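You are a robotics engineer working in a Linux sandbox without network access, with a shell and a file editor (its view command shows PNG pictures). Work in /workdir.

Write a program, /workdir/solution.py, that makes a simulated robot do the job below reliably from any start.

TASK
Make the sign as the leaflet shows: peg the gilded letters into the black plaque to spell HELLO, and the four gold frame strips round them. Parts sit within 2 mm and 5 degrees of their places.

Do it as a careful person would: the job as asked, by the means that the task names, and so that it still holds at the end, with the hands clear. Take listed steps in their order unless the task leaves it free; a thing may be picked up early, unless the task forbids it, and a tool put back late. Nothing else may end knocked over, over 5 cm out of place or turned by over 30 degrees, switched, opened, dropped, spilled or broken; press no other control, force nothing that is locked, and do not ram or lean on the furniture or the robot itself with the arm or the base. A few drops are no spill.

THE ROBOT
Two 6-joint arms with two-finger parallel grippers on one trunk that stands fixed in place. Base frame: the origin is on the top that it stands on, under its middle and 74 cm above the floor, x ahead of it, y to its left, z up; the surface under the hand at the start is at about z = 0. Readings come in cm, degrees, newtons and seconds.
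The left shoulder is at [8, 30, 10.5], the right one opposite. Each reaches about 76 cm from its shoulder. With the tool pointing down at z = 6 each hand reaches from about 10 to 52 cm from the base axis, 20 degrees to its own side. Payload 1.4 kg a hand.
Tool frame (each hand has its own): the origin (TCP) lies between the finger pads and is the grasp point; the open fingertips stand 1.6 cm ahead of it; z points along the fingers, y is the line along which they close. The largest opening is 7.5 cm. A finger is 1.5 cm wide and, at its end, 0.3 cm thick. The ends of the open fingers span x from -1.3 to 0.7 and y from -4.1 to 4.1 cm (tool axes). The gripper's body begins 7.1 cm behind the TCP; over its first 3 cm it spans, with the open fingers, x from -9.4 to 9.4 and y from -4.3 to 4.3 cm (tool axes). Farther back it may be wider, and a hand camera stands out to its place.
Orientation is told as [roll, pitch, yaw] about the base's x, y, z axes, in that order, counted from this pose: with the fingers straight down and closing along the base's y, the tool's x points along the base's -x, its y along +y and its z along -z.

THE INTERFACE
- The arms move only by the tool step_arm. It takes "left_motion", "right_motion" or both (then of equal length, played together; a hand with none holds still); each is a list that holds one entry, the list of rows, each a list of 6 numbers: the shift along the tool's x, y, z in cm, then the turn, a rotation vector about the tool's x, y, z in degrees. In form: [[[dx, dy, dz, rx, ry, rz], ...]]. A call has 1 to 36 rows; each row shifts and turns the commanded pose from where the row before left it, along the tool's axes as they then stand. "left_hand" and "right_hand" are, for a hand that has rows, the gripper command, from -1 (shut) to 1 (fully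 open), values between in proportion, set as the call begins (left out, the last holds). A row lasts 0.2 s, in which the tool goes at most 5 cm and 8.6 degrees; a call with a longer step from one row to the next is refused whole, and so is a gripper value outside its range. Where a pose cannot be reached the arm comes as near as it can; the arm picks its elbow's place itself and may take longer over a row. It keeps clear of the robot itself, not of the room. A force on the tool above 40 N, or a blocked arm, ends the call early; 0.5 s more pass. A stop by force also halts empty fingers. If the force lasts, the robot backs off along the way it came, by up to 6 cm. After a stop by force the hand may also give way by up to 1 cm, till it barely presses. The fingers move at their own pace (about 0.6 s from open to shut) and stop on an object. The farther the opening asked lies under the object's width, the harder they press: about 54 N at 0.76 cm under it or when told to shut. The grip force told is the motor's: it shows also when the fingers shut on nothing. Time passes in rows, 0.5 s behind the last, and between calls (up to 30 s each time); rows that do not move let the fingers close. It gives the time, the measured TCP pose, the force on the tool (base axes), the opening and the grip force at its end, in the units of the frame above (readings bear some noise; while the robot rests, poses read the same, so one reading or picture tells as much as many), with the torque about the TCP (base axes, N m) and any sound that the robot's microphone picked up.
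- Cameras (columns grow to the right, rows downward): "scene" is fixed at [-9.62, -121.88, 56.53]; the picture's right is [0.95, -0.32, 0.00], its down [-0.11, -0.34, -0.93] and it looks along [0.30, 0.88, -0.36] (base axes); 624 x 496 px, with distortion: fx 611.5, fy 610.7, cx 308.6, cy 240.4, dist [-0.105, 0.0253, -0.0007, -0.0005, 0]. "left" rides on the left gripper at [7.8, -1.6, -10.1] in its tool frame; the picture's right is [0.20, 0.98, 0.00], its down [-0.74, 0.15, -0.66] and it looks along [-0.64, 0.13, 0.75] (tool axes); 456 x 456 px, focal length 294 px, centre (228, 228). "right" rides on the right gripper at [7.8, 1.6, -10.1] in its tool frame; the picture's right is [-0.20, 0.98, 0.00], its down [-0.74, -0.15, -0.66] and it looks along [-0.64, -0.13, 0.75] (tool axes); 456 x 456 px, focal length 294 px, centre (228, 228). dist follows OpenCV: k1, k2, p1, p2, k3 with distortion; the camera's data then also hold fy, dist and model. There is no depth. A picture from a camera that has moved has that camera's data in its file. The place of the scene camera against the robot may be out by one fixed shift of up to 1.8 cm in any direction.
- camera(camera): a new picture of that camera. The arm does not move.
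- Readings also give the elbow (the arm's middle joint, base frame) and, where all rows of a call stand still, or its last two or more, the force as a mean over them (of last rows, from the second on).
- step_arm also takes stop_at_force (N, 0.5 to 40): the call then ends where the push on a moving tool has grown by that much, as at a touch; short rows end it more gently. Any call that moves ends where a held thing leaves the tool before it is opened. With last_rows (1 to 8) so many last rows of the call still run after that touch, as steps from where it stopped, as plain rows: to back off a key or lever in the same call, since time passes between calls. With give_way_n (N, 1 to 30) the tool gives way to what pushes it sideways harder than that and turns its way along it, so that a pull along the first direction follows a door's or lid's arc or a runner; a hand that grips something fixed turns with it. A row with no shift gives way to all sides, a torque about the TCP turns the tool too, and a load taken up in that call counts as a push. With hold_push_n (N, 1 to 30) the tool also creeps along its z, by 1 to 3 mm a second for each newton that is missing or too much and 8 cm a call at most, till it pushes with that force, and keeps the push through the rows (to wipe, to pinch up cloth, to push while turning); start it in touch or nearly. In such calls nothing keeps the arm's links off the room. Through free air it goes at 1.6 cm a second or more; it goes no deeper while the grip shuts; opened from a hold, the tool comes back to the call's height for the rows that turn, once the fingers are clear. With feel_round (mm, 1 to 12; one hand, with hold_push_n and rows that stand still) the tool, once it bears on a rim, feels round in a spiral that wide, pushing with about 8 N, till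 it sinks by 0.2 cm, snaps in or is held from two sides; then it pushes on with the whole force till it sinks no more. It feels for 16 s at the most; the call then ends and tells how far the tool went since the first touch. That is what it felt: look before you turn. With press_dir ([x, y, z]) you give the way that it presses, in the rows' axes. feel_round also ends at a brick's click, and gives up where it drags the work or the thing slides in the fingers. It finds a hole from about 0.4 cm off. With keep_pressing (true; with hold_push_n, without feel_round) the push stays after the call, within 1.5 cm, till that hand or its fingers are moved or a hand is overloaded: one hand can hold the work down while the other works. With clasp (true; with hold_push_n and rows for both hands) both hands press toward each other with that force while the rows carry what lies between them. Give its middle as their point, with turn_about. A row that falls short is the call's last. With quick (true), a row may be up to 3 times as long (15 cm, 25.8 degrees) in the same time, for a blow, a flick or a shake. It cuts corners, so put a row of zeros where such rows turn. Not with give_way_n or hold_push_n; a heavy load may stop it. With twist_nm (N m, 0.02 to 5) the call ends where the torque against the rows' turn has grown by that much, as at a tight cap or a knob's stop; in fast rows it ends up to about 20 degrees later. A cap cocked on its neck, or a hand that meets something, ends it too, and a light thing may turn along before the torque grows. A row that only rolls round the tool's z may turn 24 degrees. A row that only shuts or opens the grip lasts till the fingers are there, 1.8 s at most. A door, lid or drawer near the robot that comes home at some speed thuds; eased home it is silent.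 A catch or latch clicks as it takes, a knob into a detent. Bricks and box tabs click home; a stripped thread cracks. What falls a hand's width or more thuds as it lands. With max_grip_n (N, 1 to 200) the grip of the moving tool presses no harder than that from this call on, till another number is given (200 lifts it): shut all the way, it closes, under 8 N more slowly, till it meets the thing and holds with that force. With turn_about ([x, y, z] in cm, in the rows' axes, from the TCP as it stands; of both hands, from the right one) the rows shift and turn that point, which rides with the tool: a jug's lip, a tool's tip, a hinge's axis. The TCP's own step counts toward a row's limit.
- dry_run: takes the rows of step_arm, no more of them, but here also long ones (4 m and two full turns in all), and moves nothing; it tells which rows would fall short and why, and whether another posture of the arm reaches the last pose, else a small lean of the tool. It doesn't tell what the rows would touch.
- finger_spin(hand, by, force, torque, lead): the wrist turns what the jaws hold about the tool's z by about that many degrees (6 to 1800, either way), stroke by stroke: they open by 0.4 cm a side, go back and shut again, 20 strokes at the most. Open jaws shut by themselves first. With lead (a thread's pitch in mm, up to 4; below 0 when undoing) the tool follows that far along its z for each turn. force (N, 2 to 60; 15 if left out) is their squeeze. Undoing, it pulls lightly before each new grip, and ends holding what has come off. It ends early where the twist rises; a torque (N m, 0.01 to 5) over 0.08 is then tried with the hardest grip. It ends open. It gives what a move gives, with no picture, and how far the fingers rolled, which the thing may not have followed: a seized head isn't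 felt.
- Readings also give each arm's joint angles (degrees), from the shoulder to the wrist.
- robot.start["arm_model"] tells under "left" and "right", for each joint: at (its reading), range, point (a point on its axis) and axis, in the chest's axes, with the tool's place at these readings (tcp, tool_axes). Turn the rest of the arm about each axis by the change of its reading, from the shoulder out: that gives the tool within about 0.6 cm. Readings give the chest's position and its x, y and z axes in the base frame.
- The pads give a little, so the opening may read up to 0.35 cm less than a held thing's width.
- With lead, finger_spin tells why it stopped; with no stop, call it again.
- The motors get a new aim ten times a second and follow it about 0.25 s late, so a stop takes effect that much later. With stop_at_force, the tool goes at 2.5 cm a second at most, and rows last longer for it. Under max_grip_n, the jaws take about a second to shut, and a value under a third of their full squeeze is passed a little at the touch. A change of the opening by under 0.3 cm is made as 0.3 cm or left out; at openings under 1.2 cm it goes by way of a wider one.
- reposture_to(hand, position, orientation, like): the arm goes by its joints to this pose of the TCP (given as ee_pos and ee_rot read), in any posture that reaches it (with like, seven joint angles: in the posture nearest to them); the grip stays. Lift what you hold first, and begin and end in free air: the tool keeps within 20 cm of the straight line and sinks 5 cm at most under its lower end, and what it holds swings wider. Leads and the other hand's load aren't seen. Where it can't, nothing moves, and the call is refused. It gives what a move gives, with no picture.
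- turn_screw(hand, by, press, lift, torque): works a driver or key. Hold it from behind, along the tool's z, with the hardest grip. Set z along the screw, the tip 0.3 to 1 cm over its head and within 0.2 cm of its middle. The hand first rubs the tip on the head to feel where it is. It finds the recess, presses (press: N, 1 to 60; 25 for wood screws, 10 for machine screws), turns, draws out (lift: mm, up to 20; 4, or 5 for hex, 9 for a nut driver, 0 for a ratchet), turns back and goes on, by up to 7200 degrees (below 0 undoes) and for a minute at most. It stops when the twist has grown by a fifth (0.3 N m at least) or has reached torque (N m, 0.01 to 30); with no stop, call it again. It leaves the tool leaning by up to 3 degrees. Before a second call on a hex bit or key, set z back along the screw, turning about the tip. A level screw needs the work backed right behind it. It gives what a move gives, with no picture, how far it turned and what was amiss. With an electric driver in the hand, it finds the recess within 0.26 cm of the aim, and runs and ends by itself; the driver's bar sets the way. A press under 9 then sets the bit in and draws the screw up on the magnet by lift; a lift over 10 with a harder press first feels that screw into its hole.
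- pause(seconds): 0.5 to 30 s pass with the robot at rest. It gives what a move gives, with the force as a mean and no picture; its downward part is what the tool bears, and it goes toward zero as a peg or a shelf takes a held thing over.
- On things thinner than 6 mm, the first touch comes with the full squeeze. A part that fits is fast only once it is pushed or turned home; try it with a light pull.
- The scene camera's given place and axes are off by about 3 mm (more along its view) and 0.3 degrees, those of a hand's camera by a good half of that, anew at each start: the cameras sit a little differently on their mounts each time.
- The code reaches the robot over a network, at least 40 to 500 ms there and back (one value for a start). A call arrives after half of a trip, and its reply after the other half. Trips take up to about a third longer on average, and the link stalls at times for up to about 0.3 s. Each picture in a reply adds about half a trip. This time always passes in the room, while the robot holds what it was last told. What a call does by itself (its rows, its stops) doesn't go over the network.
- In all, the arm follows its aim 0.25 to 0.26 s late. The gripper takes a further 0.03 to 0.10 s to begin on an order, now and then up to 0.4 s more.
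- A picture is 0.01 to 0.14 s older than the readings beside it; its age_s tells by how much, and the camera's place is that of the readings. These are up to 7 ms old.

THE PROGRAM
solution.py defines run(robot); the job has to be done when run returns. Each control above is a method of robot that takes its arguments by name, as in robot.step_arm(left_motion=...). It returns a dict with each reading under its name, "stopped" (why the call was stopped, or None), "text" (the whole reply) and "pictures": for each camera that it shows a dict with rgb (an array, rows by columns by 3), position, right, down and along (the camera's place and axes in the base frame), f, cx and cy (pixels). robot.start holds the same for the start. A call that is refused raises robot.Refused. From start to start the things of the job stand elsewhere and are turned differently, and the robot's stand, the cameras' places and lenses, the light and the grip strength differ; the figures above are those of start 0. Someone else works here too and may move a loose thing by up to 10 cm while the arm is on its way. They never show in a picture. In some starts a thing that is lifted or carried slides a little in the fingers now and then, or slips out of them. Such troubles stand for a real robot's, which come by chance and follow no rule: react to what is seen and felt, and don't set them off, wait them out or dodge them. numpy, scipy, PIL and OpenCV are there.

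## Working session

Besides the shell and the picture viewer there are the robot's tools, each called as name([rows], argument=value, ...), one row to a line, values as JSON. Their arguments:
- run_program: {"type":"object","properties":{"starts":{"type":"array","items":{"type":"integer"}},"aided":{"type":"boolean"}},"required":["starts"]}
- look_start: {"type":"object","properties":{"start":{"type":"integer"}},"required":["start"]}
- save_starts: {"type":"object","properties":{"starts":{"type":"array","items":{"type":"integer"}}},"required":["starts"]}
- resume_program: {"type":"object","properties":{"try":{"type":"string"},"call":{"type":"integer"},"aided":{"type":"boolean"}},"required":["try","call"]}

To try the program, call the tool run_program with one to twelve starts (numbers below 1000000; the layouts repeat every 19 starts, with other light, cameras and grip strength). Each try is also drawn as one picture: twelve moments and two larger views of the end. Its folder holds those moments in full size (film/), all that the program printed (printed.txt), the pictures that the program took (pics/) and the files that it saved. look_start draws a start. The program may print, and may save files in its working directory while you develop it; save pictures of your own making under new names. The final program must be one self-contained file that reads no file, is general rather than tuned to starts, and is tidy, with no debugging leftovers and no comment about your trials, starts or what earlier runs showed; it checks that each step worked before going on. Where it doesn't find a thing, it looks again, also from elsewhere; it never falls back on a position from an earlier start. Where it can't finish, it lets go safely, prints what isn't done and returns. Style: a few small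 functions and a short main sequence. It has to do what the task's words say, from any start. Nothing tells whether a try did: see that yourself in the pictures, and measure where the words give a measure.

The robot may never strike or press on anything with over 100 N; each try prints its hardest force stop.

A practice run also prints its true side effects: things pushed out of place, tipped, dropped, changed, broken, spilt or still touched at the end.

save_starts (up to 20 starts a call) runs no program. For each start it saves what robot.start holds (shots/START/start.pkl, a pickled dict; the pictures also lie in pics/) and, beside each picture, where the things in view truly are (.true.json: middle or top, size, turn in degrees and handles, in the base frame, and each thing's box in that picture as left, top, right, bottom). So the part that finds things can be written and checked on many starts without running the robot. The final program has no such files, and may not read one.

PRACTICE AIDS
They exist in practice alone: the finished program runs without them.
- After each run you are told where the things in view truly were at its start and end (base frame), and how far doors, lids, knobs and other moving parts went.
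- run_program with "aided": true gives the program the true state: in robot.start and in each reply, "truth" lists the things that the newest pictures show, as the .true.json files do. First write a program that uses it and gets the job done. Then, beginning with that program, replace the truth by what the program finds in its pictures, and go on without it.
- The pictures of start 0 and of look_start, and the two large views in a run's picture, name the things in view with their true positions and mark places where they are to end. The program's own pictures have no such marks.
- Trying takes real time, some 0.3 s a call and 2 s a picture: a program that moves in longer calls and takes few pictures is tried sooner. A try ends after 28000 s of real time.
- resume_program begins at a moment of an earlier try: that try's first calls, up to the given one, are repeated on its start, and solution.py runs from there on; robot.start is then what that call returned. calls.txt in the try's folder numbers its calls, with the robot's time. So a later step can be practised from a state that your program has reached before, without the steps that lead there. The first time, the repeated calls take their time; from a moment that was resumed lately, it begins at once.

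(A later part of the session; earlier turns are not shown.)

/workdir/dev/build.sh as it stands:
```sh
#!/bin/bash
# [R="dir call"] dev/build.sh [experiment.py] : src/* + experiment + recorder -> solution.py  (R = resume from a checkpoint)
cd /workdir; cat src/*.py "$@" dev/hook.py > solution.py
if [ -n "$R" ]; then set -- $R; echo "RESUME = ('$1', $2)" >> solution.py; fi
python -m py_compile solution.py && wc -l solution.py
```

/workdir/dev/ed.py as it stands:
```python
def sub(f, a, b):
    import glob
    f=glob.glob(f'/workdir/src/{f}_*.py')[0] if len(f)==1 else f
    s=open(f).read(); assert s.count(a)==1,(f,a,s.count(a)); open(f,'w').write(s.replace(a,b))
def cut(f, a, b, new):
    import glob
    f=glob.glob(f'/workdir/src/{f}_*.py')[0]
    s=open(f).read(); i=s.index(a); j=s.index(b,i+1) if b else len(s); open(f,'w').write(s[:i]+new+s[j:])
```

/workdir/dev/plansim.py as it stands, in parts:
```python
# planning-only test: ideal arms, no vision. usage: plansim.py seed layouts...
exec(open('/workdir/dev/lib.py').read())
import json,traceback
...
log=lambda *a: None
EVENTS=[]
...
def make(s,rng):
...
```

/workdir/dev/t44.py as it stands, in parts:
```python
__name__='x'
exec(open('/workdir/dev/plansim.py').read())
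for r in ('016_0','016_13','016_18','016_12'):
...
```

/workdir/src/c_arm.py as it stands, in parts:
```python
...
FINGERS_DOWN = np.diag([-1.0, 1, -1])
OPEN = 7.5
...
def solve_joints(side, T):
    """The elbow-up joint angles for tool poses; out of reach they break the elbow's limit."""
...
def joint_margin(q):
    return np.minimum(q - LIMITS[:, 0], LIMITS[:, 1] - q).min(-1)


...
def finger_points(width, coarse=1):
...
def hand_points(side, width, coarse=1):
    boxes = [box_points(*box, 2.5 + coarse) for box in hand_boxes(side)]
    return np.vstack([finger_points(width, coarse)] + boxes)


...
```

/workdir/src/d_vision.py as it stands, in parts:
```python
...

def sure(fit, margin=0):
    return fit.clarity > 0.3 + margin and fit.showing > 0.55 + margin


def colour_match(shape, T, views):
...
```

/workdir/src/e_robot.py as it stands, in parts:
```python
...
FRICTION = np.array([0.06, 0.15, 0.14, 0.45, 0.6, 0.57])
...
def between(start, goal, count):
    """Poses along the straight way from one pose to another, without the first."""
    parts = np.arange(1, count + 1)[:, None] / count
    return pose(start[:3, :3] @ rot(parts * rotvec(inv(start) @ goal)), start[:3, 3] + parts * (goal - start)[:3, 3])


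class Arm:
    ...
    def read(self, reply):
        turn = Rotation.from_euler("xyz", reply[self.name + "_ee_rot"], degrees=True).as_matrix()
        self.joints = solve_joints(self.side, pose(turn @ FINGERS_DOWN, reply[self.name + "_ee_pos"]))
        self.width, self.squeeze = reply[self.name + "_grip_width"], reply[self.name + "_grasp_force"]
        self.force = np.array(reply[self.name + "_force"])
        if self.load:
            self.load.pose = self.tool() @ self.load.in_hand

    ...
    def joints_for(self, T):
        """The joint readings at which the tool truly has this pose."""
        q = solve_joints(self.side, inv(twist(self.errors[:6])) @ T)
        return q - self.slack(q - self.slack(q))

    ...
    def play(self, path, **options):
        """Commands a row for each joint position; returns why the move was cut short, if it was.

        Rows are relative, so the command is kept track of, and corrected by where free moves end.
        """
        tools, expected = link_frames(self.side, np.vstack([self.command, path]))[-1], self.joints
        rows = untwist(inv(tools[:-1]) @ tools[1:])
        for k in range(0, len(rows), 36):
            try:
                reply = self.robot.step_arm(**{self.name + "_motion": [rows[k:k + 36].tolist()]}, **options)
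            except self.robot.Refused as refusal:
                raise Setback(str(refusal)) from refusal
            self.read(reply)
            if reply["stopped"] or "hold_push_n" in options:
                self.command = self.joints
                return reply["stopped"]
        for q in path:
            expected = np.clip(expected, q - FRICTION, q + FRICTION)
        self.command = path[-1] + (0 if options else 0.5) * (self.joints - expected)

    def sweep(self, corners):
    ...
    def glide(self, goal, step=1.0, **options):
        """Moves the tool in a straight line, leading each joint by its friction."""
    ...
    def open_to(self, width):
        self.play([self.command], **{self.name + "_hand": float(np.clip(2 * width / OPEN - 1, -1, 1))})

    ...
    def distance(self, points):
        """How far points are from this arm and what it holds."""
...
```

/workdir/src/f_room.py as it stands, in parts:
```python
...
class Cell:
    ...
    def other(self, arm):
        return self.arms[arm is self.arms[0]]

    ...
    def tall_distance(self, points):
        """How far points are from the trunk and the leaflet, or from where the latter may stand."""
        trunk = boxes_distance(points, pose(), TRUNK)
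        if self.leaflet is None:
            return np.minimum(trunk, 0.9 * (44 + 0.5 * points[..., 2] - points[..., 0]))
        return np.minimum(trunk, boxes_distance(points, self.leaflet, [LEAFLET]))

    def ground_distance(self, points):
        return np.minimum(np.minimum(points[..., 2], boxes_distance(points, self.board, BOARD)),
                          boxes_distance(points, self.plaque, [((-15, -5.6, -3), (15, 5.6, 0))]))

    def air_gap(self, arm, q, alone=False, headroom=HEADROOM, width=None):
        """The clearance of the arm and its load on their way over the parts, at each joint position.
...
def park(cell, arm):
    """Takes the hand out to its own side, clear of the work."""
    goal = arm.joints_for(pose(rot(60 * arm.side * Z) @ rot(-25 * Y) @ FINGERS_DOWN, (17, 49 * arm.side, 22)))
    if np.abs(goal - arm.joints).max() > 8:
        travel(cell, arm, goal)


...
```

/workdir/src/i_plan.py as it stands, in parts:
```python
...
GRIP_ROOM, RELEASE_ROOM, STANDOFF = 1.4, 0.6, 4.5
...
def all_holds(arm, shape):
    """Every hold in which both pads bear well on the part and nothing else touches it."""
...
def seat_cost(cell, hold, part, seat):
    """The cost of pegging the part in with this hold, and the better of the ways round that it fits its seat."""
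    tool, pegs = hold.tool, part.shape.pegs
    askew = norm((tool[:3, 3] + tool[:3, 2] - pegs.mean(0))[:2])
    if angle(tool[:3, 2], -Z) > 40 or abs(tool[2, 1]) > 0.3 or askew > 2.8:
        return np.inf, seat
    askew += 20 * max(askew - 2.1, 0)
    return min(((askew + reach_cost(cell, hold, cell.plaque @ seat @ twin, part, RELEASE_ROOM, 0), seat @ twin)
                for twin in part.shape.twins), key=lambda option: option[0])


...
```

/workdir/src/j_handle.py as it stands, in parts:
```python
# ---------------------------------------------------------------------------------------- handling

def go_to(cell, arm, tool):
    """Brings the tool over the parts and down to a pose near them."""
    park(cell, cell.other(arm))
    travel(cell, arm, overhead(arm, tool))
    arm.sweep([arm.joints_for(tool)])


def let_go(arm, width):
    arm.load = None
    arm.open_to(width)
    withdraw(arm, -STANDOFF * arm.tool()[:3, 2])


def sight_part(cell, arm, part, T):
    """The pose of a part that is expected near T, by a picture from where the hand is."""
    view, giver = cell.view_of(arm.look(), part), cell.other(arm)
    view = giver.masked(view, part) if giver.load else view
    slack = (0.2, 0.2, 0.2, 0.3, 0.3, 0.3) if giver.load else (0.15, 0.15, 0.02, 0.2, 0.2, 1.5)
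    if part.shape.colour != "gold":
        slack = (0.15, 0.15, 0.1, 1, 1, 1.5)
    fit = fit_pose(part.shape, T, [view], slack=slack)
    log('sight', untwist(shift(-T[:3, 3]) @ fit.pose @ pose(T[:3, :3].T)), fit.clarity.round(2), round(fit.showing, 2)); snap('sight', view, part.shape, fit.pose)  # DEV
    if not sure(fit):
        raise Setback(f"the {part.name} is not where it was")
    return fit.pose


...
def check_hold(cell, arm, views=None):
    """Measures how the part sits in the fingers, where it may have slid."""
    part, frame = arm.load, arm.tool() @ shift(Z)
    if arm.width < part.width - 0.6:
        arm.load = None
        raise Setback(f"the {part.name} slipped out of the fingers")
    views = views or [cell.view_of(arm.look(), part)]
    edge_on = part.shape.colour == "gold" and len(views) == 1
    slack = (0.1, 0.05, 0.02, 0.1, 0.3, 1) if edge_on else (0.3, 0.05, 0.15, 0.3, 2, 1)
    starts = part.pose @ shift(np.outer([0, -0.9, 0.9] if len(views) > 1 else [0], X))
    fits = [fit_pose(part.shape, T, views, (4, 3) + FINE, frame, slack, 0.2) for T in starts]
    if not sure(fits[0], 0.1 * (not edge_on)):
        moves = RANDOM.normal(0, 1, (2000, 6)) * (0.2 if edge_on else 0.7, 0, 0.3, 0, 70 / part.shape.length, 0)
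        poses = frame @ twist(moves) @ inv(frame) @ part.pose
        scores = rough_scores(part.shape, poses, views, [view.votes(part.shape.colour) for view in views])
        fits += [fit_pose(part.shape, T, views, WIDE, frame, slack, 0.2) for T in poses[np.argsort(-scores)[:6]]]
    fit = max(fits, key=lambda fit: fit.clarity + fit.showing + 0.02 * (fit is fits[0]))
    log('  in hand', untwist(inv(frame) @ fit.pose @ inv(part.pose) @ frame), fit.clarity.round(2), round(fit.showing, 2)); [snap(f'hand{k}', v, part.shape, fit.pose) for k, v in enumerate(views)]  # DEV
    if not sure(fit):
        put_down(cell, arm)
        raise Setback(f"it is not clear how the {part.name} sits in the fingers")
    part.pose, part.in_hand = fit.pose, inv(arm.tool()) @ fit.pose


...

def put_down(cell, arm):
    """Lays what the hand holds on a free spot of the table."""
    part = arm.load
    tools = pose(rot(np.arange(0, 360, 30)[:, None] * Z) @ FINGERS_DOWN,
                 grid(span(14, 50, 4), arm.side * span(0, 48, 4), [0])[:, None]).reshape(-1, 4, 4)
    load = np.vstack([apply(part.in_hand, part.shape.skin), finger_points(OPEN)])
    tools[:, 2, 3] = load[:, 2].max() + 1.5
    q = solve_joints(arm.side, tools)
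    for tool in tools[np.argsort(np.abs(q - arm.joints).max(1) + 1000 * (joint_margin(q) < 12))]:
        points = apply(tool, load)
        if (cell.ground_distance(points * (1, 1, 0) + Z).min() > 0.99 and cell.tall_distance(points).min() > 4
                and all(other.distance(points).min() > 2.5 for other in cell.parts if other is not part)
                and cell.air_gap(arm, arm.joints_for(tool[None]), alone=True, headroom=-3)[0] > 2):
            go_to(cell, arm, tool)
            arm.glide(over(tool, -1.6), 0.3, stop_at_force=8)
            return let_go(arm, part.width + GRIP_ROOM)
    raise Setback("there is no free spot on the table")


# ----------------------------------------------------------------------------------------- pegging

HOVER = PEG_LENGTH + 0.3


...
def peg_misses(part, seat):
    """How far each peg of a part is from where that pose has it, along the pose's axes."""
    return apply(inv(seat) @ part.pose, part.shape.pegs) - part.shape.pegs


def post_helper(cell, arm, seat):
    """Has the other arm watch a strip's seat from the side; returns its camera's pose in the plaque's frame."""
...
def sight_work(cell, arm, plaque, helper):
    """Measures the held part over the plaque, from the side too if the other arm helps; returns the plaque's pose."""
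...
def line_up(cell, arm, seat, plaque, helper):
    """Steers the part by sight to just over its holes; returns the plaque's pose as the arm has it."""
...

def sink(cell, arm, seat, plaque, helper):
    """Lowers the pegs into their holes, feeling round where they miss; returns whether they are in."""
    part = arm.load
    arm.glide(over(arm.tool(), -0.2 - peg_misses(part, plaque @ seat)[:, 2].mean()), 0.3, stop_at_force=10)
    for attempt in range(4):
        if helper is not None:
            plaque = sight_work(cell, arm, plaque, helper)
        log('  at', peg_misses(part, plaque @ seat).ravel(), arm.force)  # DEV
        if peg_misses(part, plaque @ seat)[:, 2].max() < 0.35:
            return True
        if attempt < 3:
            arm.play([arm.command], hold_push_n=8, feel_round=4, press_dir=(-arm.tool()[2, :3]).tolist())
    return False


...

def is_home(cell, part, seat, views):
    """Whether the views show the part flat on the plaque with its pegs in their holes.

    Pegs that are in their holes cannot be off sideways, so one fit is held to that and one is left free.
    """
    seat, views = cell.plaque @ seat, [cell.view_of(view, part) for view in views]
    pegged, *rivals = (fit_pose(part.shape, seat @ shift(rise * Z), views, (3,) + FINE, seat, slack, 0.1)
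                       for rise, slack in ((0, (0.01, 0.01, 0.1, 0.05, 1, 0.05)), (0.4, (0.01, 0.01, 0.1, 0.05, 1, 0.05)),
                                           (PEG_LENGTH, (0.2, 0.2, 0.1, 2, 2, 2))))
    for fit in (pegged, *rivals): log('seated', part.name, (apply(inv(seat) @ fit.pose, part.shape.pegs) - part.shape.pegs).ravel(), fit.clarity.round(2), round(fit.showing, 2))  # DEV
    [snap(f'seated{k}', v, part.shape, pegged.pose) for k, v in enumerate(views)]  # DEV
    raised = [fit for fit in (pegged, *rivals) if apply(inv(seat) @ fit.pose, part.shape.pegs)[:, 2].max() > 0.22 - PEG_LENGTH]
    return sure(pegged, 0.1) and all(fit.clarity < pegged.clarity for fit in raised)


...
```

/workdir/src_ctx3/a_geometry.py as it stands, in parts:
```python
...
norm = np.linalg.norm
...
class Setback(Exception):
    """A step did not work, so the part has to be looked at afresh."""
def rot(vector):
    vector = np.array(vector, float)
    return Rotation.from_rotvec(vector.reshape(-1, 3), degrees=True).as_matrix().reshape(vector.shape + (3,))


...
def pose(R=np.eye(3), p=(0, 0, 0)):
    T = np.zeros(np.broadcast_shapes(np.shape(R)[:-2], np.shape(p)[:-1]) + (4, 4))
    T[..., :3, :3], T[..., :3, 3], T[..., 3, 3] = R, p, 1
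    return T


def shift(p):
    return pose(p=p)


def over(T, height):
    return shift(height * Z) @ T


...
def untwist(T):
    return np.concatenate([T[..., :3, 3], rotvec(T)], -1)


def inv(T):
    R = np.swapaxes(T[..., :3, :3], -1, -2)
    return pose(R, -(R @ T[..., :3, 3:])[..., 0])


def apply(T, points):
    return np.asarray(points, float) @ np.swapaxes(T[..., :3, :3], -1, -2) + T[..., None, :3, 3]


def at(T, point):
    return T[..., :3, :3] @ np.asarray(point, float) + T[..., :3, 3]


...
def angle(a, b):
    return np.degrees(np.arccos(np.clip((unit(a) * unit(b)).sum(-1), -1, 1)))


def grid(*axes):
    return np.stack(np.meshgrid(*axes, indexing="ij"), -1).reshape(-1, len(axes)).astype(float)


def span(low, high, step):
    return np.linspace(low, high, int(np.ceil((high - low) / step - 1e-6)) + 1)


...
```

```bash
cd /workdir; cp -r src src_ctx4; cat > dev/p9.py <<'E'
import sys; sys.path.insert(0,'/workdir/dev')
from ed import *
sub('d','''def sure(fit, margin=0):
    return fit.clarity > 0.3 + margin and fit.showing > 0.55 + margin
''','''def sure(fit, margin=0):
    """Whether a fit is to be trusted. Gilding mirrors other colours, so clear edges can make up for the colour."""
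    return fit.clarity > 0.3 + margin and 2 * fit.clarity + fit.showing > 1.15 + 3 * margin
''')
sub('e','''        self.command = path[-1] + (0 if options else 0.5) * (self.joints - expected)
''','''        error = 0 * expected if options else self.joints - expected
        self.command = path[-1] + error - 0.5 * np.clip(error, -FRICTION, FRICTION)
''')
sub('j','''    if not sure(fit):
        raise Setback(f"the {part.name} is not where it was")
    return fit.pose
''','''    if not sure(fit) and not giver.load:
        raise Setback(f"the {part.name} is not where it was")
    return fit.pose if sure(fit) else T
''')
sub('j','''key=lambda fit: fit.clarity + fit.showing + 0.02 * (fit is fits[0]))''','''key=lambda fit: fit.clarity + 0.2 * fit.showing + 0.015 * (fit is fits[0]))''')
cut('j','def put_down','# -------------------------------------------------------------------------------------'[:40],'''def put_down(cell, arm):
    """Lays what the hand holds on a free spot of the table, as flat as the hold allows."""
    part = arm.load
    load = np.vstack([apply(part.in_hand, part.shape.skin[::2]), hand_points(arm.side, OPEN, 3)])
    leans = grid(span(-40, 40, 10), span(-55, 55, 10), [0])
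    turns = rot(leans) @ FINGERS_DOWN
    depths = -(turns[:, 2] @ load.T).min(1)
    best = np.argmin(depths + turns[:, 2] @ at(part.in_hand, part.shape.middle) + norm(leans, axis=1) / 60)
    places = grid(span(14, 50, 4), arm.side * span(-8, 52, 4), [depths[best] + 1.5])
    tools = pose(rot(np.c_[0:360:20] * Z) @ turns[best], places[:, None]).reshape(-1, 4, 4)
    q = solve_joints(arm.side, tools)
    for tool in tools[np.argsort(norm(tools[:, :2, 3] - (26, 32 * arm.side), axis=1) + 1000 * (joint_margin(q) < 12))]:
        points = apply(tool, load)
        if (cell.ground_distance(points - 1.4 * Z).min() > 0 and cell.tall_distance(points).min() > 4
                and all(other.distance(points - Z).min() > 2 for other in cell.parts if other is not part)
                and cell.air_gap(arm, arm.joints_for(tool[None]), alone=True, headroom=-3)[0] > 2):
            go_to(cell, arm, tool)
            arm.glide(over(tool, -1.6), 0.3, stop_at_force=8)
            return let_go(arm, part.width + GRIP_ROOM)
    raise Setback("there is no free spot on the table")


''')
cut('j','def sink','def is_home','''def jog(arm, home):
    """Loosens the grip on a strip that has one peg in, swings it till the other drops in too, and grips it again."""
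    part, misses = arm.load, peg_misses(arm.load, home)
    tool = over(arm.tool(), 0.55 - apply(inv(home) @ arm.tool(), finger_points(arm.width))[:, 2].min())
    way, guess = -np.copysign(0.5, misses[misses[:, 2].argmax(), 1]) * home[:3, 1], between(part.pose, home, 2)[0]
    arm.open_to(part.width + 0.1 + RELEASE_ROOM)
    for swing in (way, -way, 0 * way):
        arm.glide(shift(swing) @ tool, 0.12)
    arm.open_to(0)
    part.pose, part.in_hand = guess, inv(arm.tool()) @ guess


def sink(cell, arm, seat, plaque, helper):
    """Lowers the pegs into their holes, helping them where they just miss; returns whether they are in."""
    part = arm.load
    arm.glide(over(arm.tool(), -0.2 - peg_misses(part, plaque @ seat)[:, 2].mean()), 0.3, stop_at_force=10)
    for attempt in range(3):
        if helper is not None:
            plaque = sight_work(cell, arm, plaque, helper)
        heights = peg_misses(part, plaque @ seat)[:, 2]
        log('  at', peg_misses(part, plaque @ seat).ravel(), arm.force)  # DEV
        if heights.max() < 0.35 or attempt == 2 or helper is not None and heights.min() > 0.58:
            return heights.max() < 0.35
        if helper is not None:
            jog(arm, plaque @ seat)
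        else:
            arm.play([arm.command], hold_push_n=8, feel_round=4, press_dir=(-arm.tool()[2, :3]).tolist())


def peg_in(cell, arm, seat):
    """Pegs the held part into its seat, pushes it home and lets go. The other arm watches a strip from the side."""
    part = arm.load
    go_to(cell, arm, cell.plaque @ over(seat, 2 * HOVER) @ inv(part.in_hand))
    helper = post_helper(cell, arm, seat) if part.shape.colour == "gold" else None
    plaque = cell.plaque
    for _ in range(3 if helper is None else 6):
        plaque = line_up(cell, arm, seat, sight_work(cell, arm, plaque, helper), helper)
        if sink(cell, arm, seat, plaque, helper):
            park(cell, cell.other(arm))
            arm.glide(over(arm.tool(), -0.8), 0.2, stop_at_force=15)
            log('  pushed', peg_misses(part, plaque @ seat).ravel(), arm.force)  # DEV
            arm.play([arm.joints])
            part.pose = cell.plaque @ seat
            return let_go(arm, part.width + 0.1 + RELEASE_ROOM)
        arm.glide(over(arm.tool(), 2), 0.5)
    park(cell, cell.other(arm))
    raise Setback(f"the pegs of the {part.name} do not find their holes")


''')
sub('i','''    askew += 20 * max(askew - 2.1, 0)
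''','''    askew += 20 * max(askew - 2.1, 0) + 5 * max(2 - tool[2, 3], 0) * (part.shape.colour == "gold")
''')
E
python dev/p9.py; sed -n '/^def put_down/,/^def anchor/p' src/j_handle.py | tail -15; dev/build.sh; cat dev/plansim.py
```

```text
        if (cell.ground_distance(points - 1.4 * Z).min() > 0 and cell.tall_distance(points).min() > 4
                and all(other.distance(points - Z).min() > 2 for other in cell.parts if other is not part)
                and cell.air_gap(arm, arm.joints_for(tool[None]), alone=True, headroom=-3)[0] > 2):
            go_to(cell, arm, tool)
            arm.glide(over(tool, -1.6), 0.3, stop_at_force=8)
            return let_go(arm, part.width + GRIP_ROOM)
    raise Setback("there is no free spot on the table")


# ----------------------------------------------------------------------------------------- pegging

HOVER = PEG_LENGTH + 0.3


def anchor(cell, view, part, guess, reach=0.7):
1854 solution.py
# planning-only test: ideal arms, no vision. usage: plansim.py seed layouts...
exec(open('/workdir/dev/lib.py').read())
import json,traceback
from scipy.spatial import ConvexHull
log=lambda *a: None
EVENTS=[]
def _play(self,path,**o):
    path=np.array(path); self.command=self.joints=path[-1]
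    if self.name+'_hand' in o: self.width=(o[self.name+'_hand']+1)*OPEN/2
    if self.load: self.load.pose=self.tool()@self.load.in_hand
    if joint_margin(path).min()<-1: EVENTS.append('limit%.0f'%joint_margin(path).min())
Arm.play=_play
class _V:
    def __init__(s,arm): s.camera=arm.tool()@arm.camera()
    def without(s,*a): return s
Arm.look=lambda self:_V(self)
def grasp(cell,hold,part):
    arm=hold.arm; arm.glide(part.pose@hold.tool); arm.width=part.width=hold.width-0.1
    arm.load=part; part.in_hand=inv(hold.tool@twist(NOISE.normal(0,1,6)*(.1,.03,.08,.2,1,.3))); part.pose=arm.tool()@part.in_hand
    EVENTS.append(arm.name[0])
def check_hold(*a): pass
def sight_work(cell,arm,plaque,helper):
    if arm.load.shape.colour=='gold' and helper is None and 'nohelp' not in EVENTS: EVENTS.append('nohelp')
    return plaque
def sink(cell,arm,seat,plaque,helper):
    arm.glide(plaque@seat@inv(arm.load.in_hand)); return True
def anchored(cell,view,*a): return view
def anchor(cell,*a): return cell.plaque
def measure_seated(cell,arm,part,seat):
    for row in apply(cell.plaque@seat,sections(part.shape)): look_at(cell,row,[],[arm,cell.other(arm)])
    return np.zeros((2,3))
def is_home(*a): return True
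def rests(shape):
    com=np.average(shape.patches,0,norm(shape.areas,axis=1)); h=ConvexHull(shape.corners); out=[]
    for eq in np.unique(h.equations.round(3),axis=0):
        n=unit(eq[:3]); d=shape.corners@n; on=shape.corners[d>d.max()-0.03]
        R=Rotation.align_vectors([-Z],[n])[0].as_matrix()
        poly=cv2.convexHull(np.float32((on@R.T)[:,:2]))
        if cv2.pointPolygonTest(poly,tuple(map(float,(R@com)[:2])),True)>0.05 and all(angle(n,m)>6 for m,_ in out): out.append((n,R))
    return out
def layout(s):
    seen={}
    for f in glob.glob(f'/workdir/shots/{s}/pics/*.true.json'):
        for t in json.load(open(f))['things']: seen[(t['name'],tuple(t['centre']))]=t
    return list(seen.values())
def make(s,rng):
    class R: start=pickle.load(open(f'/workdir/shots/{s}/start.pkl','rb'))
    cell=Cell(R); T=layout(s); P=[t for t in T if 'plaque' in t['name']][0]
    cell.board=cell.plaque=pose(rot(-90*Z),(*P['centre'][:2],2.4))
    L=([t['centre'] for t in T if 'leaflet' in t['name']]+[np.add(P['centre'],(32,0,0))])[0]
    cell.leaflet=pose(rot(0*Z),(L[0]-10,L[1],0))@pose(rot(LEAFLET_LEAN*Y))
    names=list(rng.permutation(list('HELLO')))
    for t in T:
        name={'gilded letter':'l','long frame strip':'long strip','short frame strip':'short strip'}.get(t['name'])
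        if not name: continue
        name=names.pop() if name=='l' else name; shape=SHAPES[name]
        if 'strip' in name:
            R=rot(t['yaw']*Z)@rot(t['tilt']*rng.choice([-1,1])*X)
        else:
            opts=rests(shape); tilts=np.array([angle(n,-Z) for n,_ in opts])
            want=t['tilt'] if rng.uniform()<.6 else rng.choice(tilts)
            R=rot(rng.uniform(0,360)*Z)@opts[np.argmin(np.abs(tilts-want)+rng.uniform(0,8,len(opts)))][1]
        Tp=pose(R,np.r_[t['centre'][:2],8]-R@shape.middle)
        for _ in range(12): Tp=over(Tp,-cell.ground_distance(apply(Tp,shape.skin)).min())
        cell.parts.append(Part(name,Tp))
    for n in names: cell.parts.append(Part(n,shift((15,8+6*len(cell.parts)%12,.8))))
    return cell
if __name__=='__main__':
  seed=int(sys.argv[1])
  for s in map(int,sys.argv[2:]):
    NOISE=rng=np.random.default_rng(seed*100+s); cell=make(s,rng); line=[]; t0=time.time()
    all_holds.cache_clear(); meeting_tools.cache_clear()
    for arm in cell.arms: park(cell,arm)
    for name,seat in SEATS:
        if not loose(cell,name): continue
        EVENTS.clear(); before=[(p,p.pose) for p in loose(cell,name)]
        try: install(cell,name,seat); line.append(name[0]+':'+''.join(EVENTS))
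        except Setback as e:
            line.append(f'\n   !!{name}:{"".join(EVENTS)} {e} {[(T[:3,3].round(),angle(T[:3,2],Z).round()) for p,T in before]}\n  ')
            p=holder(cell).load if holder(cell) else loose(cell,name)[0]; p.seat=seat; p.pose=cell.plaque@seat
            for a in cell.arms:
                a.load=None; a.joints=a.command=a.joints_for(pose(rot(60 * a.side * Z) @ rot(-25 * Y) @ FINGERS_DOWN, (17, 49 * a.side, 22)))
    print(s,' '.join(line),round(time.time()-t0),flush=True)
```

```bash
cd /workdir; cat > dev/t52.py <<'E'
import sys; argv=sys.argv; __name__='x'
exec(open('/workdir/dev/plansim.py').read())
rng=NOISE=np.random.default_rng(int(argv[1])); bad=0
for s in (4,6,13,18,2,10):
    for trial in range(6):
        cell=make(s,rng); t0=time.time()
        for arm in cell.arms: park(cell,arm)
        part=[p for p in cell.parts if p.name==['long strip','long strip','long strip','short strip','H','L'][trial]][0]
        arm=cell.arms[trial%2]; holds=all_holds(arm,part.shape); h=holds[rng.integers(len(holds))]
        arm.load=part; part.in_hand=inv(h.tool); part.width=arm.width=h.width-.1; part.pose=arm.tool()@part.in_hand
        try:
            EVENTS.clear(); put_down(cell,arm); r='ok z %.1f tilt %.0f'%(at(part.pose,part.shape.middle)[2],90-angle(part.pose[:3,0],Z)),part.pose[:2,3].round(),EVENTS
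        except Setback as e: r=e
        print(s,part.name,arm.name,untwist(h.tool).round(),r,round(time.time()-t0,1))
E
python dev/t52.py 1
```

```text
4 long strip left [  -7.    1.    1.  -16.  119. -119.] ('ok z 0.4 tilt 0', array([17., 13.]), []) 0.4
4 long strip right [ -1.   0.   2. 174.  -0.  47.] ('ok z 2.0 tilt -4', array([ 26., -35.]), []) 0.4
4 long strip left [ -7.   0.   1. 178.   0. -23.] ('ok z 1.3 tilt 0', array([27., 54.]), []) 0.5
4 short strip right [  -4.    0.   -0.    0.   -0. -180.] ('ok z 1.0 tilt 5', array([ 20., -35.]), []) 0.3
4 H left [  2.   0.   1.  76. -58. -58.] ('ok z 1.6 tilt 90', array([19., 36.]), []) 0.4
4 L right [  -1.    2.    2.  119. -119.   16.] ('ok z 1.3 tilt 0', array([ 24., -33.]), []) 0.3
6 long strip left [ 3.  0. -0.  0. 30.  0.] ('ok z 1.6 tilt -5', array([28., 34.]), []) 0.3
6 long strip right [ -7.   0.   1. 178.  -0.  23.] ('ok z 1.3 tilt -0', array([ 17., -13.]), []) 0.5
6 long strip left [ -3.   0.   2. 174.   0. -47.] ('ok z 2.1 tilt 4', array([21., 29.]), []) 0.3
6 short strip right [   2.    0.   -0.   23.   -0. -178.] ('ok z 0.5 tilt 0', array([ 16., -27.]), []) 0.3
6 H left [  0.   2.   1. 119. 119. -16.] ('ok z 1.3 tilt 0', array([26., 30.]), []) 0.3
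6 L right [  0.  -2.  -0.  47.   0. 174.] ('ok z 0.8 tilt -15', array([ 20., -24.]), []) 0.3
13 long strip left [  3.   0.   2. 178.  -0.  23.] ('ok z 1.3 tilt -0', array([17., 21.]), []) 0.4
13 long strip right [  3.  -0.   1. -89.  12. -12.] ('ok z 0.9 tilt -0', array([ 23., -35.]), []) 0.3
13 long strip left [-7.  0.  0.  0. 15.  0.] ('ok z 0.9 tilt -0', array([ 7., 20.]), []) 0.6
13 short strip right [ -3.   0.   0.   0. -60.  -0.] ('ok z 1.9 tilt 15', array([ 24., -34.]), []) 0.3
13 H left [  0.   0.   1.   0. 120.   0.] ('ok z 1.8 tilt -65', array([17., 35.]), []) 0.5
13 L right [  0.   0.   1. -62. -80.  80.] ('ok z 1.6 tilt 90', array([ 26., -31.]), []) 0.3
18 long strip left [ -4.  -0.   1.   0. 127. 127.] ('ok z 1.7 tilt 5', array([27., 33.]), []) 0.3
18 long strip right [ -7.  -0.   1.  42. 101. 101.] ('ok z 1.0 tilt 0', array([ 21., -51.]), []) 0.4
18 long strip left [  7.   1.   1.  89. -12. -12.] ('ok z 0.4 tilt -0', array([32., 36.]), []) 0.3
18 short strip right [ -2.   0.   1. 166.  -0.  69.] ('ok z 1.4 tilt -0', array([ 16., -48.]), []) 0.4
18 H left [ -1.  -1.   1.  81. -47. -47.] ('ok z 2.0 tilt 85', array([27., 33.]), []) 0.4
18 L right [ -1.   2.   2. 119. 119. -16.] ('ok z 1.3 tilt 0', array([ 23., -50.]), []) 0.4
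2 long strip left [  1.   0.  -0.   0. -30.  -0.] ('ok z 1.5 tilt 4', array([26., 33.]), []) 0.3
2 long strip right [ -3.  -1.   1. -88. -24.  24.] ('ok z 1.6 tilt 5', array([ 19., -37.]), []) 0.4
2 long strip left [ 7.  0. -0.  0. 15.  0.] ('ok z 0.5 tilt -0', array([32., 38.]), []) 0.3
2 short strip right [-2.  0. -1.  0. 15.  0.] ('ok z 0.5 tilt -0', array([ 16., -26.]), []) 0.3
2 H left [  0.   1.   0. -35. -35. -85.] ('ok z 1.0 tilt 0', array([25., 37.]), []) 0.3
2 L right [  2.  -2.   1.  -0. -90.  -0.] ('ok z 1.7 tilt 85', array([ 20., -31.]), []) 0.3
10 long strip left [   7.    0.   -0.   23.   -0. -178.] ('ok z 0.5 tilt 0', array([14., 30.]), []) 0.4
10 long strip right [   8.   -1.    1.   30. -110. -110.] ('ok z 1.4 tilt 4', array([ 17., -27.]), []) 0.4
10 long strip left [   7.    0.    1.  -16.  119. -119.] ('ok z 0.9 tilt -0', array([15., 46.]), []) 0.4
10 short strip right [  4.   0.   1.   0. -75.  -0.] ('ok z 2.0 tilt 18', array([ 30., -38.]), []) 0.3
10 H left [  0.  -2.   1. 119. 119. -16.] ('ok z 1.3 tilt 0', array([17., 41.]), []) 0.4
10 L right [  -1.    0.    2.  127. -127.    0.] ('ok z 1.4 tilt -10', array([ 26., -37.]), []) 0.3
```

```bash
cd /workdir; python - <<'E'
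import sys; sys.path.insert(0,'dev')
from ed import *
sub('j','''    q = solve_joints(arm.side, tools)
    for tool in tools[np.argsort(norm(tools[:, :2, 3] - (26, 32 * arm.side), axis=1) + 1000 * (joint_margin(q) < 12))]:
''','''    costs = norm(at(tools @ part.in_hand, part.shape.middle) - (28, 32 * arm.side, 0), axis=1)
    for tool in tools[np.argsort(costs + 1000 * (joint_margin(solve_joints(arm.side, tools)) < 12))]:
''')
E
R="019_start4 340" dev/build.sh
```

```text
1855 solution.py
```

resume_program(try="019_start4", call=340)

```text
start 4: the program ran to its end; ended at 1317 s after 421 calls; force stops 0; side effects: none; picture: runs/020_start4/film.png
truly, at the start (base frame, cm): gilded letter middle [27.9, -27.9, 2.2], turned 122.0 degrees; gilded letter middle [48.0, 38.3, 1.7], turned -128.0 degrees; gilded letter middle [23.4, 40.3, 1.7], turned 38.0 degrees; gilded letter middle [38.4, 45.6, 1.8], turned -67.0 degrees; gilded letter middle [24.7, 28.7, 2.3], turned 79.0 degrees; long frame strip middle [40.7, 5.0, 2.4], turned -90.0 degrees; long frame strip middle [45.5, 5.0, 2.4], turned 90.0 degrees; short frame strip middle [33.2, -19.5, 2.4], turned 37.0 degrees; short frame strip middle [38.1, -27.3, 2.2], turned -160.0 degrees; black sign plaque middle [30.1, 5.0, 1.8], turned -90.0 degrees; sign leaflet middle [62.0, 1.4, 13.3], turned -89.0 degrees; sign project board middle [35.7, 5.0, 1.1], turned -90.0 degrees; masking tape middle [64.7, -62.0, 1.3], turned 110.0 degrees
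truly, at the end (base frame, cm): gilded letter middle [30.1, 14.6, 2.7], turned -90.0 degrees; gilded letter middle [30.1, 9.8, 2.7], turned -91.0 degrees; long frame strip middle [25.1, 5.0, 2.7], turned -90.0 degrees; long frame strip middle [35.1, 4.9, 2.7], turned 90.0 degrees; short frame strip middle [30.0, -9.5, 2.7], turned 0.0 degrees; short frame strip middle [30.2, 19.4, 2.7], turned 180.0 degrees
614 Setback: the pegs of the short strip do not find their holes
The sign is made.
```

```bash
cd /workdir; grep -v "sign \[\|seated" runs/020_start4/log.txt | cut -c1-140 | grep -v "in hand" | head -130
```

```text
[340 0] == checkpoint long strip
[340 0] == checkpoint peg
[349 700] line up [-0.13 -0.18  0.14 -0.13 -0.05 -0.02] [ 0.6 -0.7  1.6]
[352 703] line up [ 0.01 -0.01  0.2   0.01  0.    0.24] [-0.2 -0.4  0.9]
[353 706]   stopped: stopped in row 7 (left hand): the force on the tool changed by as much as was asked; the commanded pose now lies on the
[355 706]   at [-0.03 -0.06  0.15 -0.03 -0.14  0.74] [-1.3  1.6  1.8]
[362 717]   at [-0.04 -0.08  0.18 -0.05 -0.33  0.66] [-3.3  2.2  0. ]
[369 727]   at [-0.04  0.    0.16 -0.05 -0.37  0.68] [ 2.1 -2.4  2.7]
[375 733] line up [-0.   -0.02  0.15 -0.    0.04  0.27] [ 0.1 -1.3  1.2]
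[378 736] line up [-0.03 -0.08 -0.17 -0.03 -0.07 -0.18] [-3.8  2.  -0.8]
[379 740]   stopped: stopped in row 5 (left hand): the force on the tool changed by as much as was asked; the commanded pose now lies on the
[381 740]   at [-0.02 -0.07  0.2  -0.03 -0.08  0.78] [-0.3  0.9  2.3]
[388 749]   at [-0.04 -0.08  0.2  -0.04 -0.24  0.8 ] [-4.8  2.6  0.2]
[395 759]   at [-0.06 -0.07  0.23 -0.06 -0.32  0.74] [-5.4  2.4 -0.4]
[401 765] line up [-0.04  0.16  0.15 -0.04  0.36  0.18] [0.1 0.8 0.8]
[404 769] line up [-0.04  0.05  0.03 -0.04  0.1   0.11] [ 0.1 -0.6  2.1]
[407 772] line up [-0.09 -0.05 -0.07 -0.09 -0.08 -0.02] [ 0.7 -1.4  1.2]
[410 775] line up [ 0.05  0.05  0.02  0.05 -0.02  0.13] [-1.4  0.1  0.7]
[411 778]   stopped: stopped in row 6 (left hand): the force on the tool changed by as much as was asked; the commanded pose now lies on the
[413 778]   at [-0.03 -0.04  0.26 -0.04 -0.12  0.86] [-3.2  2.8 -0.6]
[420 788]   at [-0.05 -0.06  0.11 -0.05  0.05  0.05] [-4.5  3.7  0.4]
[422 795]   stopped: stopped in row 5 (left hand): the force on the tool changed by as much as was asked; the commanded pose now lies on the
[422 795]   pushed [-0.04 -0.13  0.06 -0.04  0.08  0.06] [-2.3  1.9  1.4]
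[431 806] == checkpoint long strip
[431 806] chosen long strip left 4.6 [  0.35   0.     2.   178.46   0.   -23.49] 1.2 part [40.85  4.2   1.98 -1.2  -1.1  88.74]
[436 815] sight [-0.02  0.01  0.    0.03  0.08 -0.4 ] 0.57 0.84
[438 817] sight [-0.03 -0.01  0.01  0.01  0.19 -0.08] 0.52 0.81
[440 821] gripped 1.2 1.08 52.2 [-0.04  0.07 -0.07  0.09 -0.4  -0.15] [-0.7  1.1  2.6]
[443 824] == checkpoint peg
[452 836] line up [-0.05  0.   -0.13 -0.06  0.04  0.01] [ 0.5 -1.9  1.3]
[453 839]   stopped: stopped in row 6 (left hand): the force on the tool changed by as much as was asked; the commanded pose now lies on the
[455 839]   at [-0.02  0.01  0.64 -0.03  0.01  0.07] [-1.1  0.   2.5]
[462 849]   at [-0.01 -0.12 -0.13 -0.01  0.05 -0.05] [-3.6  3.9 -0.7]
[464 856]   stopped: stopped in row 4 (left hand): the force on the tool changed by as much as was asked; the commanded pose now lies on the
[464 856]   pushed [-0.06  0.01 -0.27 -0.06  0.17 -0.12] [-3.   4.5  1.5]
[473 868] == checkpoint short strip
[473 868] chosen short strip right 38.6 [ -0.13   0.     1.18   0.   165.     0.  ] 1.2 part [ 37.54 -27.97   1.99   0.81   0.22  18.41]
[479 887] sight [-0.07  0.02 -0.01 -0.3   0.06  0.05] 0.58 0.74
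[481 889] sight [ 0.02 -0.   -0.01 -0.1   0.15  0.2 ] 0.61 0.7
[483 892] gripped 1.2 1.12 52.0 [-0.03  0.05  0.03 -0.04 -0.13  0.05] [-2.5 -0.6  1.3]
[486 895] handover left [   4.18    0.      0.57  109.58   -0.   -142.8 ] 1.2 [ 32.38  -8.19  14.22   8.38 -46.49  91.8 ] 1.4936068347211697
[486 895] == checkpoint hand
[492 913] sight [ 0.05 -0.18  0.07  0.19  0.12 -0.26] 0.7 0.51
[494 915] sight [-0.01 -0.05 -0.    0.25 -0.13  0.08] 0.69 0.51
[497 920] gripped 1.2 1.08 52.3 [ 0.06  0.07  0.12 -0.2  -0.04  0.03] [ 1.3  0.4 -0.1]
[502 930] handover right [ -0.68   0.     1.87 173.87  -0.    46.59] 1.2 [ 31.73 -12.37  12.59  21.98 -24.18  82.6 ] 2.028444274573986
[502 930] == checkpoint hand
[508 939] sight [-0.32  0.55 -0.63  0.02  0.24 -0.1 ] 0.74 0.52
[510 941] sight [ 0.    0.05 -0.36 -0.02 -0.11 -0.05] 0.79 0.65
[513 946] gripped 1.2 1.12 52.0 [-0.03  0.06  0.03 -0.26  0.2   0.1 ] [-3.9  0.9  0.5]
[518 956] == checkpoint peg
[528 978] line up [ 0.   -0.01 -0.12  0.   -0.02 -0.06] [-0.3  1.1 -2.6]
[531 981]   at [ 0.23 -0.01  0.94  0.23 -0.02  1.17] [-0.4  3.3  7.5]
[537 987] line up [-0.14  0.17 -0.16 -0.14  0.16 -0.17] [ 0.6 11.1  0.6]
[540 991] line up [-0.12  0.07 -0.01 -0.12  0.04 -0.03] [0.4 8.6 1. ]
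[543 994] line up [-0.02 -0.1  -0.09 -0.02 -0.11 -0.08] [ 1.4  9.9 -0.3]
[546 997]   at [ 0.4  -0.07  0.92  0.4  -0.09  1.07] [-0.7  5.7  7.7]
[552 1003] line up [-0.04  0.14  0.23 -0.04  0.16  0.25] [-0.1  6.1 -0.5]
[555 1006] line up [-0.1   0.02 -0.18 -0.1   0.02 -0.18] [ 1.9  8.8 -0.2]
[558 1010] line up [-0.04  0.01  0.05 -0.04 -0.    0.04] [ 1.3  9.3 -0.3]
[561 1012]   at [ 0.48 -0.03  0.85  0.48 -0.04  1.01] [-0.2  6.7  6.8]
[567 1019] line up [-0.04  0.08 -0.32 -0.04  0.09 -0.3 ] [ 1.6  8.5 -0.4]
[570 1022] line up [ 0.02  0.07 -0.3   0.02  0.06 -0.31] [0.4 9.  0. ]
[573 1025] line up [-0.11 -0.13  0.25 -0.11 -0.11  0.29] [0.5 8.7 3.6]
[576 1029] line up [-0.06  0.08 -0.23 -0.06  0.06 -0.24] [ 1.   9.7 -0.6]
[579 1031]   at [0.31 0.13 0.77 0.31 0.11 0.88] [-0.2  2.5  3.3]
[585 1038] line up [-0.06 -0.01  0.28 -0.06 -0.03  0.35] [-0.3  7.1  4.6]
[588 1041] line up [ 0.08 -0.04 -0.37  0.08 -0.05 -0.35] [0.8 8.8 1.5]
[591 1044] line up [-0.27  0.11  0.2  -0.27  0.11  0.18] [-0.1  8.5  3.8]
[594 1047] line up [-0.05  0.02 -0.35 -0.05  0.01 -0.36] [1.1 9.3 1.6]
[597 1050]   at [0.36 0.14 0.76 0.36 0.13 0.88] [-0.8  6.2  5.7]
[603 1056] line up [ 0.15 -0.08 -0.41  0.15 -0.03 -0.35] [0.3 8.9 1.2]
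[606 1060] line up [-0.08  0.2  -0.21 -0.08  0.23 -0.25] [1.5 9.7 0.1]
[609 1063] line up [ 0.01  0.07 -0.03  0.01  0.06 -0.01] [ 0.5 10.6  0.1]
[612 1066]   at [0.29 0.06 0.75 0.29 0.06 0.93] [0.  7.3 6.8]
[614 1073] SETBACK the pegs of the short strip do not find their holes
[618 1078] == checkpoint short strip
[618 1078] handover left [   3.3     0.      1.05  142.8     0.   -109.58] 1.2 [ 31.65  -7.75  14.06  -8.79 -33.9  122.64] 1.217924044087279
[618 1078] == checkpoint hand
[625 1100] sight [-0.13  0.01  0.09  0.06  0.02 -0.11] 0.62 0.5
[627 1102] sight [ 0.34 -0.18  0.11 -0.17 -0.16 -0.01] 0.66 0.51
[629 1106] gripped 1.2 1.15 52.1 [ 0.04  0.12 -0.01  0.28 -0.29  1.15] [-2.3  3.4  0.4]
[634 1114] handover right [ -0.68   0.     1.87 173.87  -0.    46.59] 1.2 [ 33.63 -11.97  14.28 -29.83 -41.41 100.25] 1.160136196891538
[634 1114] == checkpoint hand
[640 1122] sight [-0.21  0.22 -0.08  0.07 -0.06 -0.07] 0.5 0.8
[642 1124] sight [-0.06  0.07 -0.15  0.02 -0.01 -0.01] 0.63 0.8
[644 1128] gripped 1.2 1.12 51.9 [ 0.02  0.11 -0.01 -0.06 -0.05 -0.  ] [ 2.4 -2.3  1.1]
[649 1138] == checkpoint peg
[659 1159] line up [ 0.04 -0.07 -0.16  0.04 -0.06 -0.13] [ 0.9 10.   0.6]
[662 1162] line up [-0.17  0.1  -0.15 -0.17  0.09 -0.14] [ 1.4 10.8  0.5]
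[665 1165] line up [-0.13  0.02  0.14 -0.13  0.03  0.21] [0.8 9.2 1.8]
[668 1168] line up [-0.13  0.18 -0.07 -0.13  0.19 -0.08] [ 1.9  7.3 -0.2]
[671 1172]   at [0.04 0.29 0.6  0.04 0.29 0.68] [-0.4  5.1  4.8]
[677 1178] line up [-0.09  0.15 -0.53 -0.09  0.12 -0.43] [0.4 9.2 0.8]
[680 1181] line up [-0.1  -0.12  0.17 -0.1  -0.1   0.08] [ 0.4 -3.7 -1.6]
[683 1184] line up [ 0.02 -0.18  0.01  0.02 -0.17  0.03] [1.6 8.6 2.1]
[686 1188] line up [-0.03  0.04 -0.   -0.03  0.03  0.01] [1.1 6.1 0.7]
[689 1191]   at [0.29 0.29 1.01 0.29 0.29 1.13] [-1.3  3.8  7.7]
[695 1197] line up [ 0.06  0.01 -0.05  0.06 -0.   -0.03] [-0.2  7.6  4.3]
[698 1200]   at [ 0.15  0.11 -0.34  0.15  0.07 -0.24] [0.9 7.5 1.5]
[700 1206]   pushed [ 0.17  0.11 -0.49  0.16  0.07 -0.37] [-1.2  6.   8.3]
[707 1216] == checkpoint short strip
[707 1216] chosen short strip right 4.2 [  0.     0.     2.05 180.    -0.     0.  ] 1.2 part [  32.82  -20.15    2.09   -0.51    0.27 -144.1
[712 1224] sight [ 0.06  0.01 -0.01 -0.23 -0.14 -0.04] 0.69 0.79
[714 1226] sight [-0.06 -0.02 -0.    0.09  0.06  0.31] 0.67 0.78
[716 1230] gripped 1.2 1.08 52.4 [-0.03 -0.03  0.04  0.49  0.02 -0.42] [-4.2 -2.1  0.9]
[719 1233] == checkpoint peg
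[728 1246] line up [-0.12  0.1   0.09 -0.12  0.09  0.09] [-0.1 -0.7  1.7]
[731 1249] line up [0.02 0.15 0.05 0.02 0.14 0.04] [ 0.7 -0.6  1.3]
[734 1252] line up [-0.08 -0.03 -0.01 -0.08 -0.04 -0.01] [-0.1 -1.7  0.8]
[737 1255]   at [-0.01  0.04 -0.1  -0.01  0.04 -0.08] [ 0.7 -0.3  6.7]
[739 1263]   stopped: stopped in row 5 (right hand): the force on the tool changed by as much as was asked; the commanded pose now lies on t
[739 1263]   pushed [ 0.03  0.02 -0.14  0.03  0.   -0.12] [-0.5 -1.7  3.8]
[746 1272] == checkpoint done
[761 1316] cpu 50
```

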